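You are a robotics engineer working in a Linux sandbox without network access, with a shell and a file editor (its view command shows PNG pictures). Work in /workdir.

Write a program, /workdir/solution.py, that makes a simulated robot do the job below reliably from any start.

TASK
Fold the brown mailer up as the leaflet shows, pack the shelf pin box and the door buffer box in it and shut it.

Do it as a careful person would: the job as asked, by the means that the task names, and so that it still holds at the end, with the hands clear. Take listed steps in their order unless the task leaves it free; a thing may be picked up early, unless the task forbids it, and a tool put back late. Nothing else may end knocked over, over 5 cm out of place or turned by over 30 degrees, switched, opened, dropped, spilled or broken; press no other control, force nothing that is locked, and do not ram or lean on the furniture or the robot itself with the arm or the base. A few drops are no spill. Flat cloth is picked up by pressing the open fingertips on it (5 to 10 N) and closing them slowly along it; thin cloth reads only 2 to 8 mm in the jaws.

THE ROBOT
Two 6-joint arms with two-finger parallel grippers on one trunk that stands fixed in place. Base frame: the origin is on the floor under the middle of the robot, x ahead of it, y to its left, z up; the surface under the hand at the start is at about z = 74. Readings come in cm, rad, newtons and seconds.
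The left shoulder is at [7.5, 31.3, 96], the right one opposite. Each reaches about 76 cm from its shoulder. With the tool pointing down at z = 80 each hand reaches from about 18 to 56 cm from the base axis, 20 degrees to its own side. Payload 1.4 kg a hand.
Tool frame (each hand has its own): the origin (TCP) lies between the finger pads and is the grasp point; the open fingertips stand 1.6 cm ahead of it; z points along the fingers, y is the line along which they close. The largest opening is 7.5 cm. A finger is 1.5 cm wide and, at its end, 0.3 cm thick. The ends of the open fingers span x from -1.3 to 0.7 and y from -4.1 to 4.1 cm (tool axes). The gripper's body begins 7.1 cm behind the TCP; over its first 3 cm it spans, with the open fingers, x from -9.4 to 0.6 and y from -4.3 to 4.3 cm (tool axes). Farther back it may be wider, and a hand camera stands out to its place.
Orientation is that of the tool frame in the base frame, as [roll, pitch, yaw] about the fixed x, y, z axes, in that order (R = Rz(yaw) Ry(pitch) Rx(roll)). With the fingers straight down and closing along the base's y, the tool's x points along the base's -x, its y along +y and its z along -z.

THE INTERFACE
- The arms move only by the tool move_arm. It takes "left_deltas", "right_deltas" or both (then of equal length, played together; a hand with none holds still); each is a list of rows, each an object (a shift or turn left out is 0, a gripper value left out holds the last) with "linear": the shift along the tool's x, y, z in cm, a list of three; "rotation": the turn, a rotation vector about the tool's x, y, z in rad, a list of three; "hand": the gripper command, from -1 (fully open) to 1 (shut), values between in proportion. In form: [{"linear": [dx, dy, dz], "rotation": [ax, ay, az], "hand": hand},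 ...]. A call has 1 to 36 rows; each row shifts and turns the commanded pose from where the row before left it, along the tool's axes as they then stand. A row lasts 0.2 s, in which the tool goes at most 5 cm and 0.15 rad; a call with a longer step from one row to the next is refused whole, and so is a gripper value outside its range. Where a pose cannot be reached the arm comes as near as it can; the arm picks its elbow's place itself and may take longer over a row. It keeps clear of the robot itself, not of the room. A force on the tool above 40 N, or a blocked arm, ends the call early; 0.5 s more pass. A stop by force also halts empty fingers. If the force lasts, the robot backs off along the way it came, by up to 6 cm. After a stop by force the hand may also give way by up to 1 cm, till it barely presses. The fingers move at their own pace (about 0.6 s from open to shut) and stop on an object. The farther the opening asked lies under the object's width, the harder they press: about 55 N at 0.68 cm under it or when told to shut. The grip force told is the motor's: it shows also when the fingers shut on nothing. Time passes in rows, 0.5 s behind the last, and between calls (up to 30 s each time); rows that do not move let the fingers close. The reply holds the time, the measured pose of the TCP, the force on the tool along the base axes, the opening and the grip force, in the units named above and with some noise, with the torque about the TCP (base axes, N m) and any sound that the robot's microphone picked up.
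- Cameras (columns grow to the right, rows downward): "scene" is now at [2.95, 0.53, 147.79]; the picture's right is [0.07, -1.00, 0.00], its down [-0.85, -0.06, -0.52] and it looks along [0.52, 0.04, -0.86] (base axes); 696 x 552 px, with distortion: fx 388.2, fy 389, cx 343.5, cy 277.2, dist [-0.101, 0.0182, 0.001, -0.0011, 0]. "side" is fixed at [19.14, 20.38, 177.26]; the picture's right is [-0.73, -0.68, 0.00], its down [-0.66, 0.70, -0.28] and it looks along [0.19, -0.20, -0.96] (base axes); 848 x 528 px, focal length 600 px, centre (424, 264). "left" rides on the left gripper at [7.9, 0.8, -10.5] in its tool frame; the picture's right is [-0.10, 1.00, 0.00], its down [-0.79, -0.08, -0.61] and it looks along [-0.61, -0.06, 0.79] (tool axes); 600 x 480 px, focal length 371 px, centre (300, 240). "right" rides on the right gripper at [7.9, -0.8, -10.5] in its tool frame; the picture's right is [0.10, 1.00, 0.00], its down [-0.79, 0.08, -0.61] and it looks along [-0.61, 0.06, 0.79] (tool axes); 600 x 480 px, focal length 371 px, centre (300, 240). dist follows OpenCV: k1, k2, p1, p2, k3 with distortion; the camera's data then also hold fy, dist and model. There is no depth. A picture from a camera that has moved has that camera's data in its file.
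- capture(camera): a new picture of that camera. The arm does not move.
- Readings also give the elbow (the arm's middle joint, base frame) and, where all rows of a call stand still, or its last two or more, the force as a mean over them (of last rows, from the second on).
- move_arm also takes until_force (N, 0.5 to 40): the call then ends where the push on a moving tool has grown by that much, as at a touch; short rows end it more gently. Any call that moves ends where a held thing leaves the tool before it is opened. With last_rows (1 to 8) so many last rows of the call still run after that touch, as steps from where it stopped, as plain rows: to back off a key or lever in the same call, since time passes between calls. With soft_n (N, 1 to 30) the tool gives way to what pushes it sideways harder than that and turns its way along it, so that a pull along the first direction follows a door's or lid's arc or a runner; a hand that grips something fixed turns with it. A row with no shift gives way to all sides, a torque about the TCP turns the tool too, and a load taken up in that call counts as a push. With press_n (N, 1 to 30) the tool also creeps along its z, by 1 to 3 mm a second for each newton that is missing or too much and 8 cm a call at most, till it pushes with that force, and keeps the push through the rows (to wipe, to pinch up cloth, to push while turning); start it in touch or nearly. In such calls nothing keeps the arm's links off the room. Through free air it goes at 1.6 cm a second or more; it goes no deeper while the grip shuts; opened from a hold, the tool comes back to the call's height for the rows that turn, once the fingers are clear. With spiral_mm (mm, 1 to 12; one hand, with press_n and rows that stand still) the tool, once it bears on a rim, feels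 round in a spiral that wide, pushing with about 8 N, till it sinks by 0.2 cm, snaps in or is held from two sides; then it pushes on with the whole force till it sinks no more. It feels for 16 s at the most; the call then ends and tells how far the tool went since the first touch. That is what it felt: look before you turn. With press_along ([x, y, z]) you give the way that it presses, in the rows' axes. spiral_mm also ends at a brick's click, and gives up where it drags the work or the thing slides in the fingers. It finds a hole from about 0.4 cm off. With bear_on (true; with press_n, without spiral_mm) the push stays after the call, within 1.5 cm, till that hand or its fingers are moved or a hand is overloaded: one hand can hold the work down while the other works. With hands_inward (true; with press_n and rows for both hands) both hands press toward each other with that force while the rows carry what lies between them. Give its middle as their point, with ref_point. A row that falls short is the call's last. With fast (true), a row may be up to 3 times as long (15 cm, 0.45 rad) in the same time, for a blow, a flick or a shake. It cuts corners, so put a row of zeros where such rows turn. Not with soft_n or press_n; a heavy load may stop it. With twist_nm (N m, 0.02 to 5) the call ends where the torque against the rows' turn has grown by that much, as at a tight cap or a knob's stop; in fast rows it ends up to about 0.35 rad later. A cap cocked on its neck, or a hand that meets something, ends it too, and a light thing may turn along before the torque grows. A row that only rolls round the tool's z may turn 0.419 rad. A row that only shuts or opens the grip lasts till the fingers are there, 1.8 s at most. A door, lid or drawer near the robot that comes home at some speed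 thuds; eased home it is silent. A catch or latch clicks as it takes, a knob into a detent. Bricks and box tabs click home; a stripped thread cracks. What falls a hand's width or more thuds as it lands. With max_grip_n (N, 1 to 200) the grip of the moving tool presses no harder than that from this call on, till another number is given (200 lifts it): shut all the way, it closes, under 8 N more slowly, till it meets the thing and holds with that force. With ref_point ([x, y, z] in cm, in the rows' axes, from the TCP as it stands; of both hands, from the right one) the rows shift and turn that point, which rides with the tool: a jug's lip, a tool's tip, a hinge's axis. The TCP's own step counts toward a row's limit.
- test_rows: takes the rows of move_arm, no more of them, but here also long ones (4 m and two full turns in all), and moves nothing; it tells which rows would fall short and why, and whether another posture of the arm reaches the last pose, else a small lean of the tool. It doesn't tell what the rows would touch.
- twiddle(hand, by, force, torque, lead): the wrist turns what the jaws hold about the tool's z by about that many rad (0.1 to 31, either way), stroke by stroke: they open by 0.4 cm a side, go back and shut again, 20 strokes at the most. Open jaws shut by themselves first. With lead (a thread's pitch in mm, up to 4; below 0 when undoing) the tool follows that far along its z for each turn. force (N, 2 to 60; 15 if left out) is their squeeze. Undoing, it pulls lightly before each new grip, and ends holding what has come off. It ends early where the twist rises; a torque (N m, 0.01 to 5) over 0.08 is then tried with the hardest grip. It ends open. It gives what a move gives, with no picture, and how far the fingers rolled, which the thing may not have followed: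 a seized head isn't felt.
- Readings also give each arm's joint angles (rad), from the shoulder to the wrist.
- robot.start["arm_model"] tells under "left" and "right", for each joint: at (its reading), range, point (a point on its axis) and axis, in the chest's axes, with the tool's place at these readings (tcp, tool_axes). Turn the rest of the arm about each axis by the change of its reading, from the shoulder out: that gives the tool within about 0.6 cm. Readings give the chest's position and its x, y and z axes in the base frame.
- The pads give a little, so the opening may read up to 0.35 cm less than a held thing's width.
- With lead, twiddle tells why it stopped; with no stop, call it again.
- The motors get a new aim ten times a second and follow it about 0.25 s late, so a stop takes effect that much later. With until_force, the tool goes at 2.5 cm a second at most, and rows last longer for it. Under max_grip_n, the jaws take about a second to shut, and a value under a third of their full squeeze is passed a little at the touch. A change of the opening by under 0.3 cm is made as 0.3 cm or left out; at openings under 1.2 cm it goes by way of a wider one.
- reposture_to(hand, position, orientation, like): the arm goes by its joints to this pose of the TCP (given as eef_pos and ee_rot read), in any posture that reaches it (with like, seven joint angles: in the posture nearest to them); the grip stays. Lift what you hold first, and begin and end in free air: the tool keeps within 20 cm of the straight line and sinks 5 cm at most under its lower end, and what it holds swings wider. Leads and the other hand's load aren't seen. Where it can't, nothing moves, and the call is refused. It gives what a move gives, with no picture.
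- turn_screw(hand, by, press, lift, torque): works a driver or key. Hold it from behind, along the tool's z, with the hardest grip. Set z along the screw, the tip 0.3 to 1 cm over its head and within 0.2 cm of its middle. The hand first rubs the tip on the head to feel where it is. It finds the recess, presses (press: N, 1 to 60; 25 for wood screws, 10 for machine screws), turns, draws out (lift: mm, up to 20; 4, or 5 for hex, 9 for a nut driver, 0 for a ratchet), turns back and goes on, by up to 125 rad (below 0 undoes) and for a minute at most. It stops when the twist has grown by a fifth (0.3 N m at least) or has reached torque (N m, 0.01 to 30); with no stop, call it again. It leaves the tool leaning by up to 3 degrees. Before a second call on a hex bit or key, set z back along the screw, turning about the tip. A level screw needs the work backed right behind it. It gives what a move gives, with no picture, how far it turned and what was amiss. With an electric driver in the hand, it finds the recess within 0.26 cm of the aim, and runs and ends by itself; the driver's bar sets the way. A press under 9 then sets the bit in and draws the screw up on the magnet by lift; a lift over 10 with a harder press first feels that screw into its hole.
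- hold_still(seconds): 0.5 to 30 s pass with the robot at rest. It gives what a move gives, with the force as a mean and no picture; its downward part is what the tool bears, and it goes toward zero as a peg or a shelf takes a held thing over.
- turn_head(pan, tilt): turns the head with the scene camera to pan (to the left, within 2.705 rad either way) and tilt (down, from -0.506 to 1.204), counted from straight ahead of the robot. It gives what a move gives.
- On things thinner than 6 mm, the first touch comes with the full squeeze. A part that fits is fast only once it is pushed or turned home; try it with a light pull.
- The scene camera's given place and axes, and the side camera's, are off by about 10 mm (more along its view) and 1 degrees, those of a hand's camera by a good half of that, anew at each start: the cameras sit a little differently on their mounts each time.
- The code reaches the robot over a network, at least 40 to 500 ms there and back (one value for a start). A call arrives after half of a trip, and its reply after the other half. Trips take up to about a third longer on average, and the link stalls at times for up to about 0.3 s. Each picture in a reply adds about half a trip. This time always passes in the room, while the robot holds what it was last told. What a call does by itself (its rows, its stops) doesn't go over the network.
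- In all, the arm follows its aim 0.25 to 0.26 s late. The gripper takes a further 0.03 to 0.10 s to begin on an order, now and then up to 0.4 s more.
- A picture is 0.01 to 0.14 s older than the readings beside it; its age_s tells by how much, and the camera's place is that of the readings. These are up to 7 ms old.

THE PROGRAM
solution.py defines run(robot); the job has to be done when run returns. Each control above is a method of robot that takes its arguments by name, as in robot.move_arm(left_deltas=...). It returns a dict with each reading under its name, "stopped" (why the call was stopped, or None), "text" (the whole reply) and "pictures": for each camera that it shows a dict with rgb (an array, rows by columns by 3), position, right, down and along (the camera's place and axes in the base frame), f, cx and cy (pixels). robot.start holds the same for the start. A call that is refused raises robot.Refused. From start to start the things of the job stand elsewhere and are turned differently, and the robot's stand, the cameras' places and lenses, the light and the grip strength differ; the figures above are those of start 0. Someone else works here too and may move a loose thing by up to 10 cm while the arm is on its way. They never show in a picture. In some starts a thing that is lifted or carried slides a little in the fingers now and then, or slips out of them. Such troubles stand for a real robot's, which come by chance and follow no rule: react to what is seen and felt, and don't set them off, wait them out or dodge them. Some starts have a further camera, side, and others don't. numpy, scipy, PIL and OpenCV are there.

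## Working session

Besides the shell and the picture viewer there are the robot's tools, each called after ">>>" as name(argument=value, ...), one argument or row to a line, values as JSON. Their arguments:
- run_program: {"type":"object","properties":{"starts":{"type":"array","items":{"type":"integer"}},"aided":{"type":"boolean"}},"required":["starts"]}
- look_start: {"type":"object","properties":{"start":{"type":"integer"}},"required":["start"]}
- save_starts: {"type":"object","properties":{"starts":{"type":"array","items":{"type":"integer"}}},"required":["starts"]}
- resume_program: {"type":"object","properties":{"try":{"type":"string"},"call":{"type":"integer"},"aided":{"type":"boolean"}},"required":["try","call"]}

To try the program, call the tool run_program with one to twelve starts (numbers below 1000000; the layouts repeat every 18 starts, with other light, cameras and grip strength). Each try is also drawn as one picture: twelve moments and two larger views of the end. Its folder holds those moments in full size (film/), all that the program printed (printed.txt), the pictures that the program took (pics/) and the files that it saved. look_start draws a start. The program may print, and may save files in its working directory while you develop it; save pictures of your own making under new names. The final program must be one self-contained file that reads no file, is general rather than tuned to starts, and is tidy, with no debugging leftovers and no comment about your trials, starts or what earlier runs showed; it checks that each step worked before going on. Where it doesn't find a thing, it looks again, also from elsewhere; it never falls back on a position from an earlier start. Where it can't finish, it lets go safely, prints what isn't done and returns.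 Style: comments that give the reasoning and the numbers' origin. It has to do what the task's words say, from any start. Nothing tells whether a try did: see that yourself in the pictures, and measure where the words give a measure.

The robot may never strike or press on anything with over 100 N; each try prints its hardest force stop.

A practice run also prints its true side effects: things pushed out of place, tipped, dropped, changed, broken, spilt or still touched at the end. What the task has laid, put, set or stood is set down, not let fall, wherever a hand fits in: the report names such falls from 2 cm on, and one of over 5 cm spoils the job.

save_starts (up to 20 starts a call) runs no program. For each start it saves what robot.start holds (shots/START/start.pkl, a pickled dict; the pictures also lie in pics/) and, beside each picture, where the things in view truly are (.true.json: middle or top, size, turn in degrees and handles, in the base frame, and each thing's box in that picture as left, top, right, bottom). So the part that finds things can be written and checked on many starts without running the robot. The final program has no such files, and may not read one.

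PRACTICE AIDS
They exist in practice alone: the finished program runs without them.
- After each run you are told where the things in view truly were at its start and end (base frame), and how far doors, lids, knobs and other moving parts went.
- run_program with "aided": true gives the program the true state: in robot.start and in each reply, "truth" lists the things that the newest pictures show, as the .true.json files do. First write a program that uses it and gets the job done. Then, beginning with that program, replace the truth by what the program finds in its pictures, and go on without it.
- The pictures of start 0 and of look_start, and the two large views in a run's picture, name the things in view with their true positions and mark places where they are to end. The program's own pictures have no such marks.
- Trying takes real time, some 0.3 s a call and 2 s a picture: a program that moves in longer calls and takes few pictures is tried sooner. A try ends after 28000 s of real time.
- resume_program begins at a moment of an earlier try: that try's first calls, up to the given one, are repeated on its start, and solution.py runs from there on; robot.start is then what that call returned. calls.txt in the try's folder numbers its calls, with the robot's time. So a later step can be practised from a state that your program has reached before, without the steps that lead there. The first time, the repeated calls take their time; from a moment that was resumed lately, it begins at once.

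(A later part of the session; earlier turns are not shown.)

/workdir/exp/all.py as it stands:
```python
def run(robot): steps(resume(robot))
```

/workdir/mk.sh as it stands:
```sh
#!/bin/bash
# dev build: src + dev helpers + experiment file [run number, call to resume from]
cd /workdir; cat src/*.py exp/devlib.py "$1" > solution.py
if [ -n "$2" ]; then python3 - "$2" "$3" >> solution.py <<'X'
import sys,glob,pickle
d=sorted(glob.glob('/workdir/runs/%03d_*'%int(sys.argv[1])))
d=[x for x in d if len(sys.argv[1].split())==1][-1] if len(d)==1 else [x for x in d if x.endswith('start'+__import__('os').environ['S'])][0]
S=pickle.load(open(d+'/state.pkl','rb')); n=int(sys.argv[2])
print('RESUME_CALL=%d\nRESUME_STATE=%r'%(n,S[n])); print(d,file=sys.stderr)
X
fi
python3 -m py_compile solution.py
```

>>> resume_program(
  try="080_start304",
  call=255,
  aided=true,
)

```text
start 304: the program ran to its end; ended at 907 s after 128 calls; force stops 0; side effects: spare pins was dropped, not set down; shelf pin box was let fall 8 cm into its place; picture: runs/088_start304/film.png
truly, at the start (base frame, cm): brown mailer middle [35.1, -3.2, 74.1], turned -76.0 degrees; shelf pin box middle [34.5, 32.6, 74.9], turned -167.0 degrees; brown mailer inside top [35.5, -3.1, 74.3], turned -76.0 degrees; door buffer box middle [50.1, -38.7, 74.9], turned -131.0 degrees; brown mailer left outer wall middle [31.8, 10.4, 74.1], turned to 0.0 degrees (shut 90.0, open 0.0); brown mailer left wall top middle [31.0, 13.8, 74.1], turned to 0.0 degrees (shut 90.0, open 0.0); brown mailer left inner wall middle [30.2, 17.1, 74.1], turned to 0.0 degrees (shut 90.0, open 0.0); brown mailer right front ear middle [28.9, -18.6, 74.1], turned to -0.0 degrees (shut 90.0, open 0.0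); brown mailer left front ear middle [22.6, 7.6, 74.1], turned to -0.0 degrees (shut 90.0, open 0.0); brown mailer left back ear middle [41.4, 12.1, 74.1], turned to 0.0 degrees (shut 90.0, open 0.0); brown mailer right outer wall middle [38.4, -16.8, 74.1], turned to 0.0 degrees (shut 90.0, open 0.0); brown mailer front wall middle [25.6, -5.5, 74.1], turned to 0.0 degrees (shut 90.0, open 0.0); brown mailer right wall top middle [39.3, -20.2, 74.1], turned to 0.0 degrees (shut 90.0, open 0.0); brown mailer right inner wall middle [40.1, -23.6, 74.1], turned to 0.0 degrees (shut 90.0, open 0.0); brown mailer back wall middle [44.7, -0.9, 74.1], turned to -0.0 degrees (shut 90.0, open 0.0); brown mailer right back ear middle [47.7, -14.1, 74.1], turned to 0.0 degrees (shut 90.0, open 0.0)
truly, at the end (base frame, cm): brown mailer middle [41.0, 0.2, 74.1], turned -92.0 degrees; shelf pin box middle [41.3, 4.2, 75.2], turned 178.0 degrees; brown mailer inside top [41.4, 0.2, 74.3], turned -92.0 degrees; door buffer box middle [36.4, -40.2, 74.9], turned -131.0 degrees
truly, parts that move: brown mailer left outer wall turns from 90 (shut) to 0 (open) degrees: 0 at the start, 0 to 89.6 on the way, 89.6 at the end; brown mailer left wall top turns from 90 (shut) to 0 (open) degrees: 0 at the start, 0 to 90.6 on the way, 90.5 at the end; brown mailer left inner wall turns from 90 (shut) to 0 (open) degrees: 0 at the start, 0 to 88.9 on the way, 88.9 at the end; brown mailer right front ear turns from 90 (shut) to 0 (open) degrees: -0 at the start, -0 to -0 on the way, -0 at the end; brown mailer left front ear turns from 90 (shut) to 0 (open) degrees: -0 at the start, -0 to -0 on the way, -0 at the end; brown mailer left back ear turns from 90 (shut) to 0 (open) degrees: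 0 at the start, 0 to 0 on the way, 0 at the end; brown mailer right outer wall turns from 90 (shut) to 0 (open) degrees: 0 at the start, 0 to 89.6 on the way, 89.6 at the end; brown mailer front wall turns from 90 (shut) to 0 (open) degrees: 0 at the start, 0 to 90.3 on the way, 90.2 at the end
```

```bash
cd /workdir && grep -E "DROPPED|ITEM|Trouble|^END|ease_in|set_down|TEXT" runs/088_*/log.txt | cut -c1-190
```

```text
DROPPED -6.8 -2.5
  ITEM shelf ([40.6, 6.8, 76.2], 180, False) | s[39.1, 6.8, 75.2]179 d[36.4, -40.2, 74.9]-131
#266 hold_by_front<ease_in r 11.1,-7.0,21.6 e0.3,-0.4,0.1 F1,-3,-1 g4.00 | s[39.1, 6.8, 75.2]179 d[36.4, -40.2, 74.9]-131
#270 hold_by_front<ease_in r 6.6,-6.8,4.3 e0.1,-0.2,0.3 F2,-3,17 g0.25 | s[39.0, 6.8, 75.3]178 d[36.4, -40.2, 74.9]-131
#271 ease_in<pack l -7.2,-1.6,11.0 e-0.2,-0.3,-0.2 F-1,-2,1 g0.00 | s[39.0, 6.8, 75.3]178 d[36.4, -40.2, 74.9]-131
#272 set_down<ease_in l -6.9,-1.6,2.3 e0.1,-0.4,0.1 F-1,-1,3 g0.00 | s[39.0, 6.8, 75.2]178 d[36.4, -40.2, 74.9]-131
#273 slide<ease_in l -4.7,-0.2,2.1 e-0.4,-0.7,-0.1 F-7,-6,13 g0.00 | s[40.2, 5.2, 75.2]177 d[36.4, -40.2, 74.9]-131
#274 slide<ease_in l -4.6,-0.0,2.2 e-0.3,-0.5,0.0 F-1,1,14 g0.00 | s[40.2, 5.2, 75.2]177 d[36.4, -40.2, 74.9]-131
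#276 let_go<ease_in r 6.6,-7.0,4.2 e0.1,-0.4,0.2 F1,-1,1 g2.97 | s[40.3, 5.3, 75.2]177 d[36.4, -40.2, 74.9]-131
#277 let_go<ease_in r 11.7,-6.9,10.2 e0.3,-0.3,-0.1 F-1,0,-3 g2.97 | s[40.3, 5.3, 75.2]177 d[36.4, -40.2, 74.9]-131
  ITEM shelf ([41.2, 5.2, 76.2], 180, False) | s[40.3, 5.3, 75.2]177 d[36.4, -40.2, 74.9]-131
END [] #280 t720 T 41.2 -0.1 -91 f90 b89 l-41 E90,90,90,90 L90,91,89 R90,90,90 W0,19 s[40.3, 5.3, 75.2]177 d[36.4, -40.2, 74.9]-131
  ITEM shelf ([41.2, 5.2, 76.2], 180, False) | s[40.3, 5.3, 75.2]177 d[36.4, -40.2, 74.9]-131
DROPPED -7.6 0.3
  ITEM shelf ([41.3, 7.5, 76.2], 180, False) | s[40.4, 7.8, 75.2]179 d[36.4, -40.2, 74.9]-131
#296 hold_by_front<ease_in r 11.0,-6.9,21.7 e0.2,-0.2,0.2 F-0,-0,1 g4.00 | s[40.4, 7.8, 75.2]179 d[36.4, -40.2, 74.9]-131
#300 hold_by_front<ease_in r 6.6,-6.8,4.2 e0.1,-0.2,0.2 F0,1,18 g0.25 | s[40.4, 7.7, 75.3]178 d[36.4, -40.2, 74.9]-131
#301 ease_in<pack l -7.6,-1.0,10.9 e-0.2,-0.5,-0.3 F1,3,1 g0.00 | s[40.4, 7.7, 75.3]178 d[36.4, -40.2, 74.9]-131
#302 set_down<ease_in l -7.6,-1.1,2.3 e-0.1,-0.5,0.1 F-1,1,1 g0.00 | s[40.4, 7.8, 75.3]178 d[36.4, -40.2, 74.9]-131
#303 slide<ease_in l -4.3,0.0,2.2 e-0.0,-0.5,0.0 F-4,-3,10 g0.00 | s[41.3, 5.4, 75.2]179 d[36.4, -40.2, 74.9]-131
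#304 slide<ease_in l -4.4,0.3,2.2 e-0.1,-0.2,0.0 F1,2,12 g0.00 | s[41.4, 5.3, 75.2]179 d[36.4, -40.2, 74.9]-131
#306 let_go<ease_in r 6.4,-7.0,4.2 e-0.1,-0.4,0.2 F1,-0,1 g2.97 | s[41.4, 5.3, 75.2]179 d[36.4, -40.2, 74.9]-131
#307 let_go<ease_in r 11.7,-7.2,10.3 e0.3,-0.6,0.0 F1,-1,-2 g2.97 | s[41.4, 5.3, 75.2]179 d[36.4, -40.2, 74.9]-131
  ITEM shelf ([42.0, 5.2, 76.2], 180, True) | s[41.4, 5.3, 75.2]179 d[36.4, -40.2, 74.9]-131
END [] #310 t780 T 41.0 0.2 -92 f90 b89 l-41 E90,90,90,90 L90,90,89 R90,90,90 W0,19 s[41.4, 5.3, 75.2]179 d[36.4, -40.2, 74.9]-131
  ITEM shelf ([42.0, 5.2, 76.2], 0, True) | s[41.4, 5.3, 75.2]179 d[36.4, -40.2, 74.9]-131
DROPPED -10.3 0.3
  ITEM shelf ([45.4, 11.4, 76.2], 178, True) | s[41.3, 10.5, 81.5]178 d[36.4, -40.2, 74.9]-131
  ITEM shelf ([41.8, 10.4, 82.5], 177, True) | s[41.3, 10.5, 81.5]178 d[36.4, -40.2, 74.9]-131
  ITEM shelf ([41.9, 10.5, 82.5], 177, True) | s[41.3, 10.5, 81.5]178 d[36.4, -40.2, 74.9]-131
  ITEM shelf ([42.0, 4.1, 76.2], 180, True) | s[41.4, 4.1, 75.2]178 d[36.4, -40.2, 74.9]-131
END [] #341 t833 T 41.0 0.2 -92 f90 b89 l-41 E90,90,90,90 L90,90,89 R90,90,90 W0,19 s[41.4, 4.1, 75.2]178 d[36.4, -40.2, 74.9]-131
  ITEM shelf ([42.0, 4.1, 76.2], 180, True) | s[41.4, 4.1, 75.2]178 d[36.4, -40.2, 74.9]-131
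DROPPED -12.3 0.3
  ITEM shelf ([42.3, 15.8, 76.2], 0, True) | s[41.9, 16.0, 74.9]-178 tilt180 d[36.4, -40.2, 74.9]-131
  ITEM shelf ([42.4, 15.8, 75.9], 180, True) | s[41.9, 16.0, 74.9]-178 tilt180 d[36.4, -40.2, 74.9]-131
  ITEM shelf ([42.3, 15.9, 75.9], 1, True) | s[41.9, 16.0, 74.9]-178 tilt180 d[36.4, -40.2, 74.9]-131
  ITEM shelf ([36.7, 40.2, 75.9], 9, True) | s[35.8, 40.7, 74.9]-171 tilt180 d[36.4, -40.2, 74.9]-131
  ITEM shelf ([36.7, 40.6, 75.9], 8, True) | s[35.8, 40.7, 74.9]-171 tilt180 d[36.4, -40.2, 74.9]-131
  ITEM shelf ([41.9, 4.0, 76.2], 179, True) | s[41.3, 4.2, 75.2]178 tilt180 d[36.4, -40.2, 74.9]-131
END [] #383 t907 T 41.0 0.2 -92 f90 b89 l-41 E90,90,90,90 L90,90,89 R90,90,90 W0,19 s[41.3, 4.2, 75.2]178 tilt180 d[36.4, -40.2, 74.9]-131
```

```bash
cd /workdir && ./mk.sh exp/all.py && cp -r src old/src89
```

```text
(no output)
```

>>> run_program(
  starts=[301,467,526,522,431,434,400,611,612,613,615,617],
  aided=true,
)

```text
start 301: the program ran to its end; ended at 1000 s after 376 calls; force stops 0; side effects: none; picture: runs/089_start301/film.png
truly, at the start (base frame, cm): brown mailer middle [24.9, 1.6, 74.1], turned -78.0 degrees; shelf pin box middle [59.4, 39.4, 74.9], turned 70.0 degrees; brown mailer inside top [25.3, 1.7, 74.3], turned -78.0 degrees; door buffer box middle [47.2, -44.2, 74.9], turned 169.0 degrees; brown mailer left back ear middle [31.6, 16.8, 74.1], turned to 0.0 degrees (shut 90.0, open 0.0); brown mailer left lid wing middle [41.6, 17.5, 74.1], turned to 0.0 degrees (shut 90.0, open 0.0); brown mailer left outer wall middle [22.0, 15.3, 74.1], turned to 0.0 degrees (shut 90.0, open 0.0); brown mailer back wall middle [34.5, 3.6, 74.1], turned to -0.0 degrees (shut 90.0, open 0.0);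 brown mailer left wall top middle [21.3, 18.8, 74.1], turned to 0.0 degrees (shut 90.0, open 0.0); brown mailer lid middle [43.9, 5.6, 74.1], turned to -0.0 degrees (shut 90.0, open 0.0); brown mailer left inner wall middle [20.6, 22.1, 74.1], turned to 0.0 degrees (shut 90.0, open 0.0); brown mailer tuck flap middle [53.0, 7.5, 74.1], turned to -0.0 degrees (shut 90.0, open 0.0); brown mailer right lid wing middle [46.5, -6.2, 74.1], turned to 0.0 degrees (shut 90.0, open 0.0); brown mailer front wall middle [15.3, -0.4, 74.1], turned to 0.0 degrees (shut 90.0, open 0.0); brown mailer right back ear middle [37.1, -9.6, 74.1], turned to 0.0 degrees (shut 90.0, open 0.0); brown mailer right outer wall middle [27.8, -12.1, 74.1], turned to 0.0 degrees (shut 90.0, open 0.0)
truly, at the end (base frame, cm): brown mailer middle [41.0, 0.7, 74.1], turned -88.0 degrees; shelf pin box middle [41.3, 4.6, 75.2], turned 1.0 degrees; brown mailer inside top [41.4, 0.7, 74.3], turned -88.0 degrees; door buffer box middle [41.2, -3.9, 75.2], turned -178.0 degrees; brown mailer left wall top middle [40.6, 11.2, 80.4], turned to 91.6 degrees (shut 90.0, open 0.0)
truly, parts that move: brown mailer left back ear turns from 90 (shut) to 0 (open) degrees: 0 at the start, -16.6 to 157.8 on the way, 89.6 at the end; brown mailer left lid wing turns from 90 (shut) to 0 (open) degrees: 0 at the start, 0 to 172 on the way, 99.5 at the end; brown mailer left outer wall turns from 90 (shut) to 0 (open) degrees: 0 at the start, 0 to 90.4 on the way, 89.6 at the end; brown mailer back wall turns from 90 (shut) to 0 (open) degrees: -0 at the start, -0 to 142.3 on the way, 90.8 at the end; brown mailer left wall top turns from 90 (shut) to 0 (open) degrees: 0 at the start, 0 to 99.1 on the way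, 91.6 at the end; brown mailer lid turns from 90 (shut) to 0 (open) degrees: -0 at the start, -77.4 to 91.2 on the way, 91.2 at the end; brown mailer left inner wall turns from 90 (shut) to 0 (open) degrees: 0 at the start, 0 to 105.6 on the way, 87.7 at the end; brown mailer tuck flap turns from 90 (shut) to 0 (open) degrees: -0 at the start, -1.4 to 115.4 on the way, 88.4 at the end

start 467: the program ran to its end; ended at 1146 s after 402 calls; force stops 0; side effects: none; picture: runs/089_start467/film.png
truly, at the start (base frame, cm): brown mailer middle [31.5, -2.2, 74.1], turned -59.0 degrees; shelf pin box middle [46.4, 26.7, 74.9], turned -2.0 degrees; brown mailer inside top [31.8, -2.0, 74.3], turned -59.0 degrees; door buffer box middle [64.1, -38.9, 74.9], turned -102.0 degrees; brown mailer left back ear middle [32.9, 14.3, 74.1], turned to 0.0 degrees (shut 90.0, open 0.0); brown mailer right front ear middle [30.0, -18.7, 74.1], turned to -0.0 degrees (shut 90.0, open 0.0); brown mailer right wall top middle [40.4, -17.2, 74.1], turned to 0.0 degrees (shut 90.0, open 0.0); brown mailer right outer wall middle [38.6, -14.2, 74.1], turned to 0.0 degrees (shut 90.0, open 0.0); brown mailer right inner wall middle [42.1, -20.2, 74.1], turned to 0.0 degrees (shut 90.0, open 0.0); brown mailer left outer wall middle [24.3, 9.9, 74.1], turned to 0.0 degrees (shut 90.0, open 0.0); brown mailer back wall middle [39.9, 2.8, 74.1], turned to -0.0 degrees (shut 90.0, open 0.0); brown mailer left wall top middle [22.5, 12.9, 74.1], turned to 0.0 degrees (shut 90.0, open 0.0); brown mailer left lid wing middle [42.2, 18.2, 74.1], turned to 0.0 degrees (shut 90.0, open 0.0); brown mailer left inner wall middle [20.8, 15.8, 74.1], turned to 0.0 degrees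 (shut 90.0, open 0.0); brown mailer lid middle [48.2, 7.7, 74.1], turned to -0.0 degrees (shut 90.0, open 0.0); brown mailer right back ear middle [46.6, -8.9, 74.1], turned to 0.0 degrees (shut 90.0, open 0.0)
truly, at the end (base frame, cm): brown mailer middle [43.3, 0.1, 74.1], turned -90.0 degrees; shelf pin box middle [43.6, 4.0, 75.2], turned 2.0 degrees; brown mailer inside top [43.7, 0.1, 74.3], turned -90.0 degrees; door buffer box middle [43.2, -4.1, 75.2], turned 0.0 degrees; brown mailer left wall top middle [43.2, 10.6, 80.4], turned to 91.3 degrees (shut 90.0, open 0.0)
truly, parts that move: brown mailer left back ear turns from 90 (shut) to 0 (open) degrees: 0 at the start, -9.2 to 154.6 on the way, 89.6 at the end; brown mailer right front ear turns from 90 (shut) to 0 (open) degrees: -0 at the start, -19.8 to 152.5 on the way, 89.6 at the end; brown mailer right wall top turns from 90 (shut) to 0 (open) degrees: 0 at the start, -0.1 to 99.2 on the way, 89.8 at the end; brown mailer right outer wall turns from 90 (shut) to 0 (open) degrees: 0 at the start, 0 to 90.4 on the way, 89.6 at the end; brown mailer right inner wall turns from 90 (shut) to 0 (open) degrees: 0 at the start, 0 to 107.2 on the way, 89.5 at the end; brown mailer left outer wall turns from 90 (shut) to 0 (open) degrees: 0 at the start, 0 to 90.4 on the way, 89.6 at the end; brown mailer back wall turns from 90 (shut) to 0 (open) degrees: -0 at the start, -0 to 139.3 on the way, 90.9 at the end; brown mailer left wall top turns from 90 (shut) to 0 (open) degrees: 0 at the start, -0.1 to 99.1 on the way, 91.3 at the end

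start 526: the program ran to its end; ended at 1100 s after 385 calls; force stops 0; side effects: none; picture: runs/089_start526/film.png
truly, at the start (base frame, cm): brown mailer middle [30.3, -1.3, 74.1], turned -91.0 degrees; shelf pin box middle [39.7, 30.0, 74.9], turned -76.0 degrees; brown mailer inside top [30.7, -1.3, 74.3], turned -91.0 degrees; door buffer box middle [21.1, -36.4, 74.9], turned 23.0 degrees; brown mailer left outer wall middle [30.6, 12.7, 74.1], turned to 0.0 degrees (shut 90.0, open 0.0); brown mailer left front ear middle [20.9, 12.5, 74.1], turned to -0.0 degrees (shut 90.0, open 0.0); brown mailer left wall top middle [30.7, 16.2, 74.1], turned to 0.0 degrees (shut 90.0, open 0.0); brown mailer right outer wall middle [29.9, -15.3, 74.1], turned to 0.0 degrees (shut 90.0, open 0.0); brown mailer front wall middle [20.5, -1.0, 74.1], turned to 0.0 degrees (shut 90.0, open 0.0); brown mailer right wall top middle [29.8, -18.8, 74.1], turned to 0.0 degrees (shut 90.0, open 0.0); brown mailer left inner wall middle [30.8, 19.6, 74.1], turned to 0.0 degrees (shut 90.0, open 0.0); brown mailer right back ear middle [39.6, -15.0, 74.1], turned to 0.0 degrees (shut 90.0, open 0.0); brown mailer right inner wall middle [29.7, -22.2, 74.1], turned to 0.0 degrees (shut 90.0, open 0.0); brown mailer left back ear middle [40.3, 12.0, 74.1], turned to 0.0 degrees (shut 90.0, open 0.0); brown mailer right front ear middle [20.3, -14.5, 74.1], turned to -0.0 degrees (shut 90.0, open 0.0); brown mailer back wall middle [40.1, -1.5, 74.1], turned to -0.0 degrees (shut 90.0, open 0.0)
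truly, at the end (base frame, cm): brown mailer middle [43.2, -0.8, 74.1], turned -84.0 degrees; shelf pin box middle [43.0, 3.2, 75.2], turned -175.0 degrees; brown mailer inside top [43.6, -0.7, 74.3], turned -84.0 degrees
truly, parts that move: brown mailer left outer wall turns from 90 (shut) to 0 (open) degrees: 0 at the start, 0 to 90.4 on the way, 89.6 at the end; brown mailer left front ear turns from 90 (shut) to 0 (open) degrees: -0 at the start, -26.6 to 158.8 on the way, 89.6 at the end; brown mailer left wall top turns from 90 (shut) to 0 (open) degrees: 0 at the start, -0.1 to 98.9 on the way, 90.1 at the end; brown mailer right outer wall turns from 90 (shut) to 0 (open) degrees: 0 at the start, 0 to 90.4 on the way, 89.6 at the end; brown mailer front wall turns from 90 (shut) to 0 (open) degrees: 0 at the start, 0 to 145.9 on the way, 89.3 at the end; brown mailer right wall top turns from 90 (shut) to 0 (open) degrees: 0 at the start, -0.1 to 98.4 on the way, 89.8 at the end; brown mailer left inner wall turns from 90 (shut) to 0 (open) degrees: 0 at the start, 0 to 109.3 on the way, 89.2 at the end; brown mailer right back ear turns from 90 (shut) to 0 (open) degrees: 0 at the start, -13.6 to 153.1 on the way, 89.6 at the end

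start 522: the program ran to its end; ended at 1091 s after 397 calls; force stops 0; side effects: none; picture: runs/089_start522/film.png
truly, at the start (base frame, cm): brown mailer middle [31.7, 6.2, 74.1], turned -125.0 degrees; shelf pin box middle [38.4, 38.9, 74.9], turned 140.0 degrees; brown mailer inside top [32.0, 6.0, 74.3], turned -125.0 degrees; door buffer box middle [43.2, -28.3, 74.9], turned 30.0 degrees; brown mailer left front ear middle [31.5, 22.8, 74.1], turned to -0.0 degrees (shut 90.0, open 0.0); brown mailer left outer wall middle [39.7, 17.7, 74.1], turned to 0.0 degrees (shut 90.0, open 0.0); brown mailer left wall top middle [41.7, 20.5, 74.1], turned to 0.0 degrees (shut 90.0, open 0.0); brown mailer left inner wall middle [43.6, 23.3, 74.1], turned to 0.0 degrees (shut 90.0, open 0.0); brown mailer front wall middle [23.7, 11.8, 74.1], turned to 0.0 degrees (shut 90.0, open 0.0); brown mailer right outer wall middle [23.7, -5.3, 74.1], turned to 0.0 degrees (shut 90.0, open 0.0); brown mailer left back ear middle [47.3, 11.7, 74.1], turned to 0.0 degrees (shut 90.0, open 0.0); brown mailer right wall top middle [21.7, -8.2, 74.1], turned to 0.0 degrees (shut 90.0, open 0.0); brown mailer right back ear middle [31.9, -10.4, 74.1], turned to 0.0 degrees (shut 90.0, open 0.0); brown mailer right inner wall middle [19.7, -11.0, 74.1], turned to 0.0 degrees (shut 90.0, open 0.0); brown mailer right front ear middle [16.0, 0.6, 74.1], turned to -0.0 degrees (shut 90.0, open 0.0); brown mailer back wall middle [39.7, 0.6, 74.1], turned to -0.0 degrees (shut 90.0, open 0.0)
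truly, at the end (base frame, cm): brown mailer middle [41.9, -1.6, 74.1], turned -91.0 degrees; shelf pin box middle [42.1, 2.1, 75.2], turned 178.0 degrees; door buffer box middle [42.2, -5.7, 75.2], turned -1.0 degrees
truly, parts that move: brown mailer left front ear turns from 90 (shut) to 0 (open) degrees: -0 at the start, -23.1 to 161.1 on the way, 89.6 at the end; brown mailer left outer wall turns from 90 (shut) to 0 (open) degrees: 0 at the start, 0 to 90.4 on the way, 89.6 at the end; brown mailer left wall top turns from 90 (shut) to 0 (open) degrees: 0 at the start, -0.1 to 98.8 on the way, 93.5 at the end; brown mailer left inner wall turns from 90 (shut) to 0 (open) degrees: 0 at the start, 0 to 104.1 on the way, 85.8 at the end; brown mailer front wall turns from 90 (shut) to 0 (open) degrees: 0 at the start, 0 to 144.7 on the way, 89.4 at the end; brown mailer right outer wall turns from 90 (shut) to 0 (open) degrees: 0 at the start, 0 to 90.4 on the way, 89.6 at the end; brown mailer left back ear turns from 90 (shut) to 0 (open) degrees: 0 at the start, -13.1 to 157.4 on the way, 89.6 at the end; brown mailer right wall top turns from 90 (shut) to 0 (open) degrees: 0 at the start, -0.1 to 99.2 on the way, 89.7 at the end

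start 431: the program ran to its end; ended at 1092 s after 401 calls; force stops 0; side effects: none; picture: runs/089_start431/film.png
truly, at the start (base frame, cm): brown mailer middle [31.5, -2.2, 74.1], turned -59.0 degrees; shelf pin box middle [46.4, 26.7, 74.9], turned -2.0 degrees; brown mailer inside top [31.8, -2.0, 74.3], turned -59.0 degrees; door buffer box middle [64.1, -38.9, 74.9], turned -102.0 degrees; brown mailer left back ear middle [32.9, 14.3, 74.1], turned to 0.0 degrees (shut 90.0, open 0.0); brown mailer left outer wall middle [24.3, 9.9, 74.1], turned to 0.0 degrees (shut 90.0, open 0.0); brown mailer back wall middle [39.9, 2.8, 74.1], turned to -0.0 degrees (shut 90.0, open 0.0); brown mailer left wall top middle [22.5, 12.9, 74.1], turned to 0.0 degrees (shut 90.0, open 0.0); brown mailer left lid wing middle [42.2, 18.2, 74.1], turned to 0.0 degrees (shut 90.0, open 0.0); brown mailer left inner wall middle [20.8, 15.8, 74.1], turned to 0.0 degrees (shut 90.0, open 0.0); brown mailer lid middle [48.2, 7.7, 74.1], turned to -0.0 degrees (shut 90.0, open 0.0); brown mailer left front ear middle [16.3, 4.5, 74.1], turned to -0.0 degrees (shut 90.0, open 0.0); brown mailer front wall middle [23.0, -7.2, 74.1], turned to 0.0 degrees (shut 90.0, open 0.0); brown mailer right back ear middle [46.6, -8.9, 74.1], turned to 0.0 degrees (shut 90.0, open 0.0); brown mailer right outer wall middle [38.6, -14.2, 74.1], turned to 0.0 degrees (shut 90.0, open 0.0); brown mailer tuck flap middle [56.2, 12.4, 74.1], turned to -0.0 degrees (shut 90.0, open 0.0)
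truly, at the end (base frame, cm): brown mailer middle [43.0, 0.1, 74.1], turned -89.0 degrees; shelf pin box middle [43.5, 4.1, 75.2], turned 1.0 degrees; brown mailer inside top [43.4, 0.1, 74.3], turned -89.0 degrees; door buffer box middle [43.2, -4.1, 75.2], turned 1.0 degrees
truly, parts that move: brown mailer left back ear turns from 90 (shut) to 0 (open) degrees: 0 at the start, -9 to 152.9 on the way, 89.6 at the end; brown mailer left outer wall turns from 90 (shut) to 0 (open) degrees: 0 at the start, 0 to 90.4 on the way, 89.6 at the end; brown mailer back wall turns from 90 (shut) to 0 (open) degrees: -0 at the start, -0 to 139.2 on the way, 90.9 at the end; brown mailer left wall top turns from 90 (shut) to 0 (open) degrees: 0 at the start, -0.1 to 99 on the way, 90.5 at the end; brown mailer left lid wing turns from 90 (shut) to 0 (open) degrees: 0 at the start, 0 to 172 on the way, 99.6 at the end; brown mailer left inner wall turns from 90 (shut) to 0 (open) degrees: 0 at the start, 0 to 106.5 on the way, 88.9 at the end; brown mailer lid turns from 90 (shut) to 0 (open) degrees: -0 at the start, -75 to 91.2 on the way, 91.2 at the end; brown mailer left front ear turns from 90 (shut) to 0 (open) degrees: -0 at the start, -20.7 to 156.8 on the way, 89.6 at the end

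start 434: the program ran to its end; ended at 1049 s after 404 calls; force stops 0; side effects: none; picture: runs/089_start434/film.png
truly, at the start (base frame, cm): brown mailer middle [31.2, -2.2, 74.1], turned -110.0 degrees; shelf pin box middle [52.4, 49.0, 74.9], turned -168.0 degrees; brown mailer inside top [31.6, -2.3, 74.3], turned -110.0 degrees; door buffer box middle [55.1, -27.5, 74.9], turned -85.0 degrees; brown mailer left inner wall middle [38.2, 17.5, 74.1], turned to 0.0 degrees (shut 90.0, open 0.0); brown mailer left wall top middle [37.1, 14.3, 74.1], turned to 0.0 degrees (shut 90.0, open 0.0); brown mailer left outer wall middle [35.9, 11.0, 74.1], turned to 0.0 degrees (shut 90.0, open 0.0); brown mailer left front ear middle [26.6, 13.8, 74.1], turned to -0.0 degrees (shut 90.0, open 0.0); brown mailer left back ear middle [44.9, 7.3, 74.1], turned to 0.0 degrees (shut 90.0, open 0.0); brown mailer right inner wall middle [24.2, -21.9, 74.1], turned to 0.0 degrees (shut 90.0, open 0.0); brown mailer front wall middle [22.0, 1.1, 74.1], turned to 0.0 degrees (shut 90.0, open 0.0); brown mailer right wall top middle [25.3, -18.7, 74.1], turned to 0.0 degrees (shut 90.0, open 0.0); brown mailer right back ear middle [35.8, -18.1, 74.1], turned to 0.0 degrees (shut 90.0, open 0.0); brown mailer left lid wing middle [53.7, 2.6, 74.1], turned to 0.0 degrees (shut 90.0, open 0.0); brown mailer back wall middle [40.5, -5.5, 74.1], turned to -0.0 degrees (shut 90.0, open 0.0); brown mailer right outer wall middle [26.5, -15.4, 74.1], turned to 0.0 degrees (shut 90.0, open 0.0)
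truly, at the end (base frame, cm): brown mailer middle [41.6, -0.3, 74.1], turned -84.0 degrees; shelf pin box middle [41.4, 3.9, 75.2], turned -175.0 degrees; brown mailer inside top [42.0, -0.2, 74.3], turned -84.0 degrees; door buffer box middle [42.1, -4.7, 75.2], turned 5.0 degrees; brown mailer left wall top middle [40.6, 10.2, 80.4], turned to 90.9 degrees (shut 90.0, open 0.0); brown mailer left front ear middle [36.9, 9.8, 77.2], turned to 89.6 degrees (shut 90.0, open 0.0)
truly, parts that move: brown mailer left inner wall turns from 90 (shut) to 0 (open) degrees: 0 at the start, 0 to 104.2 on the way, 88.4 at the end; brown mailer left wall top turns from 90 (shut) to 0 (open) degrees: 0 at the start, -0.1 to 99.2 on the way, 90.9 at the end; brown mailer left outer wall turns from 90 (shut) to 0 (open) degrees: 0 at the start, 0 to 90.4 on the way, 89.6 at the end; brown mailer left front ear turns from 90 (shut) to 0 (open) degrees: -0 at the start, -23.3 to 160.3 on the way, 89.6 at the end; brown mailer left back ear turns from 90 (shut) to 0 (open) degrees: 0 at the start, -24.1 to 154.8 on the way, 89.6 at the end; brown mailer right inner wall turns from 90 (shut) to 0 (open) degrees: 0 at the start, 0 to 109.7 on the way, 90.3 at the end; brown mailer front wall turns from 90 (shut) to 0 (open) degrees: 0 at the start, 0 to 144.7 on the way, 89.4 at the end; brown mailer right wall top turns from 90 (shut) to 0 (open) degrees: 0 at the start, -0.1 to 99.1 on the way, 89.1 at the end

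start 400: the program ran to its end; ended at 1065 s after 386 calls; force stops 0; side effects: none; picture: runs/089_start400/film.png
truly, at the start (base frame, cm): brown mailer middle [30.3, -1.3, 74.1], turned -91.0 degrees; shelf pin box middle [39.8, 30.0, 74.9], turned -76.0 degrees; brown mailer inside top [30.7, -1.3, 74.3], turned -91.0 degrees; door buffer box middle [21.1, -36.4, 74.9], turned 23.0 degrees; brown mailer right wall top middle [29.8, -18.8, 74.1], turned to 0.0 degrees (shut 90.0, open 0.0); brown mailer right back ear middle [39.6, -15.0, 74.1], turned to 0.0 degrees (shut 90.0, open 0.0); brown mailer right outer wall middle [29.9, -15.3, 74.1], turned to 0.0 degrees (shut 90.0, open 0.0); brown mailer right inner wall middle [29.7, -22.2, 74.1], turned to 0.0 degrees (shut 90.0, open 0.0); brown mailer right front ear middle [20.3, -14.5, 74.1], turned to -0.0 degrees (shut 90.0, open 0.0); brown mailer right lid wing middle [49.6, -13.8, 74.1], turned to 0.0 degrees (shut 90.0, open 0.0); brown mailer back wall middle [40.1, -1.5, 74.1], turned to -0.0 degrees (shut 90.0, open 0.0); brown mailer left outer wall middle [30.6, 12.7, 74.1], turned to 0.0 degrees (shut 90.0, open 0.0); brown mailer left front ear middle [20.9, 12.4, 74.1], turned to -0.0 degrees (shut 90.0, open 0.0); brown mailer left wall top middle [30.7, 16.2, 74.1], turned to 0.0 degrees (shut 90.0, open 0.0); brown mailer front wall middle [20.5, -1.0, 74.1], turned to 0.0 degrees (shut 90.0, open 0.0); brown mailer left inner wall middle [30.8, 19.6, 74.1], turned to 0.0 degrees (shut 90.0, open 0.0)
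truly, at the end (base frame, cm): brown mailer middle [43.4, -0.2, 74.1], turned -86.0 degrees; shelf pin box middle [43.5, 3.9, 75.2], turned -177.0 degrees; brown mailer inside top [43.8, -0.2, 74.3], turned -86.0 degrees; door buffer box middle [43.9, -4.6, 75.2], turned 4.0 degrees
truly, parts that move: brown mailer right wall top turns from 90 (shut) to 0 (open) degrees: 0 at the start, -0.1 to 98.8 on the way, 89.8 at the end; brown mailer right back ear turns from 90 (shut) to 0 (open) degrees: 0 at the start, -2.2 to 152 on the way, 89.6 at the end; brown mailer right outer wall turns from 90 (shut) to 0 (open) degrees: 0 at the start, 0 to 90.4 on the way, 89.6 at the end; brown mailer right inner wall turns from 90 (shut) to 0 (open) degrees: 0 at the start, 0 to 110.6 on the way, 89.5 at the end; brown mailer right front ear turns from 90 (shut) to 0 (open) degrees: -0 at the start, -21.4 to 150.5 on the way, 89.6 at the end; brown mailer right lid wing turns from 90 (shut) to 0 (open) degrees: 0 at the start, 0 to 172 on the way, 99.6 at the end; brown mailer back wall turns from 90 (shut) to 0 (open) degrees: -0 at the start, -0 to 135.5 on the way, 90.9 at the end; brown mailer left outer wall turns from 90 (shut) to 0 (open) degrees: 0 at the start, 0 to 90.4 on the way, 89.6 at the end

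start 611: the program ran to its end; ended at 1050 s after 409 calls; force stops 0; side effects: none; picture: runs/089_start611/film.png
truly, at the start (base frame, cm): brown mailer middle [31.5, -2.2, 74.1], turned -59.0 degrees; shelf pin box middle [46.4, 26.7, 74.9], turned -2.0 degrees; brown mailer inside top [31.8, -2.0, 74.3], turned -59.0 degrees; door buffer box middle [64.1, -38.9, 74.9], turned -102.0 degrees; brown mailer right outer wall middle [38.6, -14.2, 74.1], turned to 0.0 degrees (shut 90.0, open 0.0); brown mailer right wall top middle [40.4, -17.2, 74.1], turned to 0.0 degrees (shut 90.0, open 0.0); brown mailer right front ear middle [30.0, -18.7, 74.1], turned to -0.0 degrees (shut 90.0, open 0.0); brown mailer right inner wall middle [42.1, -20.2, 74.1], turned to 0.0 degrees (shut 90.0, open 0.0); brown mailer right back ear middle [46.6, -8.9, 74.1], turned to 0.0 degrees (shut 90.0, open 0.0); brown mailer front wall middle [23.0, -7.2, 74.1], turned to 0.0 degrees (shut 90.0, open 0.0); brown mailer back wall middle [39.9, 2.8, 74.1], turned to -0.0 degrees (shut 90.0, open 0.0); brown mailer right lid wing middle [54.5, -2.6, 74.1], turned to 0.0 degrees (shut 90.0, open 0.0); brown mailer lid middle [48.2, 7.7, 74.1], turned to -0.0 degrees (shut 90.0, open 0.0); brown mailer left outer wall middle [24.3, 9.9, 74.1], turned to 0.0 degrees (shut 90.0, open 0.0); brown mailer left front ear middle [16.3, 4.5, 74.1], turned to -0.0 degrees (shut 90.0, open 0.0); brown mailer left inner wall middle [20.8, 15.8, 74.1], turned to 0.0 degrees (shut 90.0, open 0.0)
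truly, at the end (base frame, cm): brown mailer middle [41.2, 0.2, 74.1], turned -89.0 degrees; shelf pin box middle [41.7, 4.3, 75.2], turned 1.0 degrees; brown mailer inside top [41.6, 0.2, 74.3], turned -89.0 degrees; door buffer box middle [41.2, -4.0, 75.2], turned 1.0 degrees; brown mailer left wall top middle [41.0, 10.7, 80.5], turned to 90.1 degrees (shut 90.0, open 0.0); brown mailer left front ear middle [37.3, 10.6, 77.2], turned to 89.6 degrees (shut 90.0, open 0.0)
truly, parts that move: brown mailer right outer wall turns from 90 (shut) to 0 (open) degrees: 0 at the start, 0 to 90.4 on the way, 89.6 at the end; brown mailer right wall top turns from 90 (shut) to 0 (open) degrees: 0 at the start, -0.1 to 99.1 on the way, 89.5 at the end; brown mailer right front ear turns from 90 (shut) to 0 (open) degrees: -0 at the start, -19.7 to 153.6 on the way, 89.6 at the end; brown mailer right inner wall turns from 90 (shut) to 0 (open) degrees: 0 at the start, 0 to 110.6 on the way, 89.9 at the end; brown mailer right back ear turns from 90 (shut) to 0 (open) degrees: 0 at the start, -4.2 to 147.6 on the way, 89.6 at the end; brown mailer front wall turns from 90 (shut) to 0 (open) degrees: 0 at the start, 0 to 143.4 on the way, 89.5 at the end; brown mailer back wall turns from 90 (shut) to 0 (open) degrees: -0 at the start, -0 to 136.8 on the way, 90.9 at the end; brown mailer right lid wing turns from 90 (shut) to 0 (open) degrees: 0 at the start, 0 to 172 on the way, 99 at the end

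start 612: the program ran to its end; ended at 1030 s after 391 calls; force stops 0; side effects: none; picture: runs/089_start612/film.png
truly, at the start (base frame, cm): brown mailer middle [31.7, 6.2, 74.1], turned -125.0 degrees; shelf pin box middle [38.4, 38.9, 74.9], turned 140.0 degrees; brown mailer inside top [32.0, 5.9, 74.3], turned -125.0 degrees; door buffer box middle [43.2, -28.3, 74.9], turned 30.0 degrees; brown mailer left outer wall middle [39.7, 17.7, 74.1], turned to 0.0 degrees (shut 90.0, open 0.0); brown mailer left front ear middle [31.5, 22.8, 74.1], turned to -0.0 degrees (shut 90.0, open 0.0); brown mailer left wall top middle [41.7, 20.5, 74.1], turned to 0.0 degrees (shut 90.0, open 0.0); brown mailer left inner wall middle [43.7, 23.3, 74.1], turned to 0.0 degrees (shut 90.0, open 0.0); brown mailer front wall middle [23.7, 11.8, 74.1], turned to 0.0 degrees (shut 90.0, open 0.0); brown mailer left back ear middle [47.3, 11.7, 74.1], turned to 0.0 degrees (shut 90.0, open 0.0); brown mailer right outer wall middle [23.7, -5.3, 74.1], turned to 0.0 degrees (shut 90.0, open 0.0); brown mailer right wall top middle [21.7, -8.2, 74.1], turned to 0.0 degrees (shut 90.0, open 0.0); brown mailer right back ear middle [31.9, -10.4, 74.1], turned to 0.0 degrees (shut 90.0, open 0.0); brown mailer right inner wall middle [19.7, -11.0, 74.1], turned to 0.0 degrees (shut 90.0, open 0.0); brown mailer right front ear middle [16.0, 0.6, 74.1], turned to -0.0 degrees (shut 90.0, open 0.0); brown mailer back wall middle [39.7, 0.6, 74.1], turned to -0.0 degrees (shut 90.0, open 0.0)
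truly, at the end (base frame, cm): brown mailer middle [42.6, -1.4, 74.1], turned -88.0 degrees; shelf pin box middle [43.1, 2.7, 75.2], turned -180.0 degrees; door buffer box middle [43.0, -5.6, 75.2], turned 1.0 degrees; brown mailer left wall top middle [42.3, 9.1, 80.4], turned to 90.6 degrees (shut 90.0, open 0.0)
truly, parts that move: brown mailer left outer wall turns from 90 (shut) to 0 (open) degrees: 0 at the start, 0 to 90.4 on the way, 89.6 at the end; brown mailer left front ear turns from 90 (shut) to 0 (open) degrees: -0 at the start, -23.1 to 160.7 on the way, 89.6 at the end; brown mailer left wall top turns from 90 (shut) to 0 (open) degrees: 0 at the start, -0.1 to 99.3 on the way, 90.6 at the end; brown mailer left inner wall turns from 90 (shut) to 0 (open) degrees: 0 at the start, 0 to 103.5 on the way, 88.7 at the end; brown mailer front wall turns from 90 (shut) to 0 (open) degrees: 0 at the start, 0 to 144.6 on the way, 89.4 at the end; brown mailer left back ear turns from 90 (shut) to 0 (open) degrees: 0 at the start, -10.7 to 155.3 on the way, 89.6 at the end; brown mailer right outer wall turns from 90 (shut) to 0 (open) degrees: 0 at the start, 0 to 90.4 on the way, 89.6 at the end; brown mailer right wall top turns from 90 (shut) to 0 (open) degrees: 0 at the start, -0.1 to 98.6 on the way, 89.6 at the end

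start 613: the program ran to its end; ended at 1072 s after 393 calls; force stops 0; side effects: none; picture: runs/089_start613/film.png
truly, at the start (base frame, cm): brown mailer middle [28.6, 3.6, 74.1], turned -65.0 degrees; shelf pin box middle [39.4, 36.8, 74.9], turned -160.0 degrees; brown mailer inside top [28.9, 3.8, 74.3], turned -65.0 degrees; door buffer box middle [43.1, -24.3, 74.9], turned 171.0 degrees; brown mailer right outer wall middle [34.5, -9.0, 74.1], turned to 0.0 degrees (shut 90.0, open 0.0); brown mailer right wall top middle [36.0, -12.2, 74.1], turned to 0.0 degrees (shut 90.0, open 0.0); brown mailer right front ear middle [25.6, -12.7, 74.1], turned to -0.0 degrees (shut 90.0, open 0.0); brown mailer right inner wall middle [37.5, -15.3, 74.1], turned to 0.0 degrees (shut 90.0, open 0.0); brown mailer left back ear middle [31.5, 19.9, 74.1], turned to 0.0 degrees (shut 90.0, open 0.0); brown mailer right back ear middle [43.1, -4.4, 74.1], turned to 0.0 degrees (shut 90.0, open 0.0); brown mailer left lid wing middle [41.1, 22.9, 74.1], turned to 0.0 degrees (shut 90.0, open 0.0); brown mailer front wall middle [19.7, -0.6, 74.1], turned to 0.0 degrees (shut 90.0, open 0.0); brown mailer back wall middle [37.4, 7.8, 74.1], turned to -0.0 degrees (shut 90.0, open 0.0); brown mailer lid middle [46.1, 11.9, 74.1], turned to -0.0 degrees (shut 90.0, open 0.0); brown mailer left outer wall middle [22.6, 16.3, 74.1], turned to 0.0 degrees (shut 90.0, open 0.0); brown mailer left wall top middle [21.1, 19.4, 74.1], turned to 0.0 degrees (shut 90.0, open 0.0)
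truly, at the end (base frame, cm): brown mailer middle [41.3, 0.3, 74.1], turned -85.0 degrees; shelf pin box middle [41.4, 4.0, 75.2], turned -175.0 degrees; door buffer box middle [42.3, -4.1, 75.2], turned -176.0 degrees
truly, parts that move: brown mailer right outer wall turns from 90 (shut) to 0 (open) degrees: 0 at the start, 0 to 90.4 on the way, 89.6 at the end; brown mailer right wall top turns from 90 (shut) to 0 (open) degrees: 0 at the start, -0.1 to 99.2 on the way, 90.4 at the end; brown mailer right front ear turns from 90 (shut) to 0 (open) degrees: -0 at the start, -26.2 to 155.1 on the way, 89.6 at the end; brown mailer right inner wall turns from 90 (shut) to 0 (open) degrees: 0 at the start, 0 to 102.5 on the way, 88.9 at the end; brown mailer left back ear turns from 90 (shut) to 0 (open) degrees: 0 at the start, -12.9 to 158.7 on the way, 89.6 at the end; brown mailer right back ear turns from 90 (shut) to 0 (open) degrees: 0 at the start, -12.9 to 150 on the way, 89.6 at the end; brown mailer left lid wing turns from 90 (shut) to 0 (open) degrees: 0 at the start, 0 to 172 on the way, 98.9 at the end; brown mailer front wall turns from 90 (shut) to 0 (open) degrees: 0 at the start, 0 to 145.8 on the way, 89.4 at the end

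start 615: the program ran to its end; ended at 1035 s after 398 calls; force stops 0; side effects: none; picture: runs/089_start615/film.png
truly, at the start (base frame, cm): brown mailer middle [44.5, 13.1, 74.1], turned -78.0 degrees; shelf pin box middle [53.0, 47.8, 74.9], turned 116.0 degrees; brown mailer inside top [44.9, 13.2, 74.3], turned -78.0 degrees; door buffer box middle [44.9, -29.7, 74.9], turned -117.0 degrees; brown mailer left inner wall middle [40.2, 33.6, 74.1], turned to 0.0 degrees (shut 90.0, open 0.0); brown mailer left wall top middle [40.9, 30.2, 74.1], turned to 0.0 degrees (shut 90.0, open 0.0); brown mailer left front ear middle [32.3, 24.3, 74.1], turned to -0.0 degrees (shut 90.0, open 0.0); brown mailer left outer wall middle [41.6, 26.8, 74.1], turned to 0.0 degrees (shut 90.0, open 0.0); brown mailer right inner wall middle [48.9, -7.4, 74.1], turned to 0.0 degrees (shut 90.0, open 0.0)
truly, at the end (base frame, cm): brown mailer middle [42.8, 1.1, 74.1], turned -87.0 degrees; shelf pin box middle [42.9, 5.1, 75.2], turned -178.0 degrees; brown mailer inside top [43.2, 1.1, 74.3], turned -87.0 degrees; door buffer box middle [43.6, -3.2, 75.2], turned -177.0 degrees; brown mailer left wall top middle [42.3, 11.6, 80.4], turned to 90.8 degrees (shut 90.0, open 0.0); brown mailer left front ear middle [38.6, 11.4, 77.2], turned to 89.6 degrees (shut 90.0, open 0.0)
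truly, parts that move: brown mailer left inner wall turns from 90 (shut) to 0 (open) degrees: 0 at the start, 0 to 109.1 on the way, 88.6 at the end; brown mailer left wall top turns from 90 (shut) to 0 (open) degrees: 0 at the start, -0.1 to 99 on the way, 90.8 at the end; brown mailer left front ear turns from 90 (shut) to 0 (open) degrees: -0 at the start, -22.1 to 159.1 on the way, 89.6 at the end; brown mailer left outer wall turns from 90 (shut) to 0 (open) degrees: 0 at the start, 0 to 90.4 on the way, 89.6 at the end; brown mailer right inner wall turns from 90 (shut) to 0 (open) degrees: 0 at the start, 0 to 108.6 on the way, 89.8 at the end; brown mailer left back ear turns from 90 (shut) to 0 (open) degrees: 0 at the start, -6 to 157.1 on the way, 89.6 at the end; brown mailer front wall turns from 90 (shut) to 0 (open) degrees: 0 at the start, 0 to 144.3 on the way, 89.3 at the end; brown mailer back wall turns from 90 (shut) to 0 (open) degrees: -0 at the start, -0 to 137.7 on the way, 91.1 at the end

start 617: the program ran to its end; ended at 1002 s after 390 calls; force stops 0; side effects: none; picture: runs/089_start617/film.png
truly, at the start (base frame, cm): brown mailer middle [35.8, 5.3, 74.1], turned -87.0 degrees; shelf pin box middle [39.7, 41.1, 74.9], turned -25.0 degrees; brown mailer inside top [36.2, 5.3, 74.3], turned -87.0 degrees; door buffer box middle [41.5, -30.8, 74.9], turned -19.0 degrees; brown mailer left wall top middle [34.9, 22.8, 74.1], turned to 0.0 degrees (shut 90.0, open 0.0); brown mailer left outer wall middle [35.1, 19.3, 74.1], turned to 0.0 degrees (shut 90.0, open 0.0); brown mailer left inner wall middle [34.8, 26.2, 74.1], turned to 0.0 degrees (shut 90.0, open 0.0); brown mailer right outer wall middle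 [36.4, -8.7, 74.1], turned to 0.0 degrees (shut 90.0, open 0.0); brown mailer right front ear middle [26.7, -8.6, 74.1], turned to -0.0 degrees (shut 90.0, open 0.0); brown mailer right wall top middle [36.6, -12.2, 74.1], turned to 0.0 degrees (shut 90.0, open 0.0); brown mailer left back ear middle [44.8, 19.2, 74.1], turned to 0.0 degrees (shut 90.0, open 0.0); brown mailer right inner wall middle [36.7, -15.6, 74.1], turned to 0.0 degrees (shut 90.0, open 0.0); brown mailer left front ear middle [25.5, 18.3, 74.1], turned to -0.0 degrees (shut 90.0, open 0.0); brown mailer right back ear middle [46.0, -7.7, 74.1], turned to 0.0 degrees (shut 90.0, open 0.0); brown mailer front wall middle [26.0, 4.8, 74.1], turned to 0.0 degrees (shut 90.0, open 0.0); brown mailer left lid wing middle [54.8, 18.2, 74.1], turned to 0.0 degrees (shut 90.0, open 0.0)
truly, at the end (base frame, cm): brown mailer middle [41.8, 0.7, 74.1], turned -87.0 degrees; shelf pin box middle [42.1, 4.6, 75.2], turned 3.0 degrees; door buffer box middle [42.5, -3.7, 75.2], turned 4.0 degrees
truly, parts that move: brown mailer left wall top turns from 90 (shut) to 0 (open) degrees: 0 at the start, -0.1 to 99.3 on the way, 91.1 at the end; brown mailer left outer wall turns from 90 (shut) to 0 (open) degrees: 0 at the start, 0 to 90.4 on the way, 89.6 at the end; brown mailer left inner wall turns from 90 (shut) to 0 (open) degrees: 0 at the start, 0 to 109 on the way, 88.2 at the end; brown mailer right outer wall turns from 90 (shut) to 0 (open) degrees: 0 at the start, 0 to 90.4 on the way, 89.6 at the end; brown mailer right front ear turns from 90 (shut) to 0 (open) degrees: -0 at the start, -21.5 to 150.2 on the way, 89.6 at the end; brown mailer right wall top turns from 90 (shut) to 0 (open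) degrees: 0 at the start, -0.1 to 98.8 on the way, 89.8 at the end; brown mailer left back ear turns from 90 (shut) to 0 (open) degrees: 0 at the start, -18.9 to 155.5 on the way, 89.6 at the end; brown mailer right inner wall turns from 90 (shut) to 0 (open) degrees: 0 at the start, 0 to 108.9 on the way, 89.6 at the end
```

```bash
cd /workdir && grep -H "^END" runs/089_*/log.txt | cut -c1-200; grep -H "Trouble" runs/089_*/log.txt | cut -c1-200; grep -h "TEXT" runs/089_*/log.txt | sed 's/TEXT [0-9]*//; s/[0-9.]\+/N/g' | sort | uniq -c | sort -rn | head -20 | cut -c1-200
```

```text
runs/089_start301/log.txt:END [] #376 t1000 T 41.0 0.7 -88 f90 b91 l91 t88 E90,90,90,90 L90,92,88 R90,90,90 W100,99 s[41.3, 4.6, 75.2]1 d[41.2, -3.9, 75.2]-178
runs/089_start400/log.txt:END [] #386 t1064 T 43.4 -0.2 -86 f89 b91 l91 t88 E90,90,90,90 L90,89,90 R90,90,90 W100,100 s[43.5, 3.9, 75.2]-177 d[43.9, -4.6, 75.2]4
runs/089_start431/log.txt:END [] #401 t1092 T 43.0 0.1 -89 f90 b91 l91 t88 E90,90,90,90 L90,90,89 R90,91,88 W100,100 s[43.5, 4.1, 75.2]1 d[43.2, -4.1, 75.2]1
runs/089_start434/log.txt:END [] #404 t1049 T 41.6 -0.3 -84 f89 b91 l91 t89 E90,90,90,90 L90,91,88 R90,89,90 W99,99 s[41.4, 3.9, 75.2]-175 d[42.1, -4.7, 75.2]5
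runs/089_start467/log.txt:END [] #402 t1146 T 43.3 0.1 -90 f90 b91 l90 t89 E90,90,90,90 L90,91,88 R90,90,90 W100,100 s[43.6, 4.0, 75.2]2 d[43.2, -4.1, 75.2]0
runs/089_start522/log.txt:END [] #397 t1090 T 41.9 -1.6 -91 f89 b91 l91 t88 E90,90,90,90 L90,94,86 R90,90,90 W100,100 s[42.1, 2.1, 75.2]178 d[42.2, -5.7, 75.2]-1
runs/089_start526/log.txt:END [] #385 t1100 T 43.2 -0.8 -84 f89 b91 l91 t89 E90,90,90,90 L90,90,89 R90,90,90 W100,100 s[43.0, 3.2, 75.2]-175 d[43.9, -5.2, 75.2]6
runs/089_start611/log.txt:END [] #409 t1050 T 41.2 0.2 -89 f90 b91 l90 t90 E90,90,90,90 L90,90,89 R90,90,90 W99,99 s[41.7, 4.3, 75.2]1 d[41.2, -4.0, 75.2]1
runs/089_start612/log.txt:END [] #391 t1030 T 42.6 -1.4 -88 f89 b91 l91 t88 E90,90,90,90 L90,91,89 R90,90,90 W99,99 s[43.1, 2.7, 75.2]-180 d[43.0, -5.6, 75.2]1
runs/089_start613/log.txt:END [] #393 t1072 T 41.3 0.3 -85 f89 b91 l91 t88 E90,90,90,90 L90,94,85 R90,90,89 W99,100 s[41.4, 4.0, 75.2]-175 d[42.3, -4.1, 75.2]-176
runs/089_start615/log.txt:END [] #398 t1035 T 42.8 1.1 -87 f89 b91 l91 t89 E90,90,90,90 L90,91,89 R90,90,90 W99,99 s[42.9, 5.1, 75.2]-178 d[43.6, -3.2, 75.2]-177
runs/089_start617/log.txt:END [] #390 t1002 T 41.8 0.7 -87 f90 b91 l91 t89 E90,90,90,90 L90,91,88 R90,90,90 W99,99 s[42.1, 4.6, 75.2]3 d[42.5, -3.7, 75.2]4
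     24     heard: click, click
```

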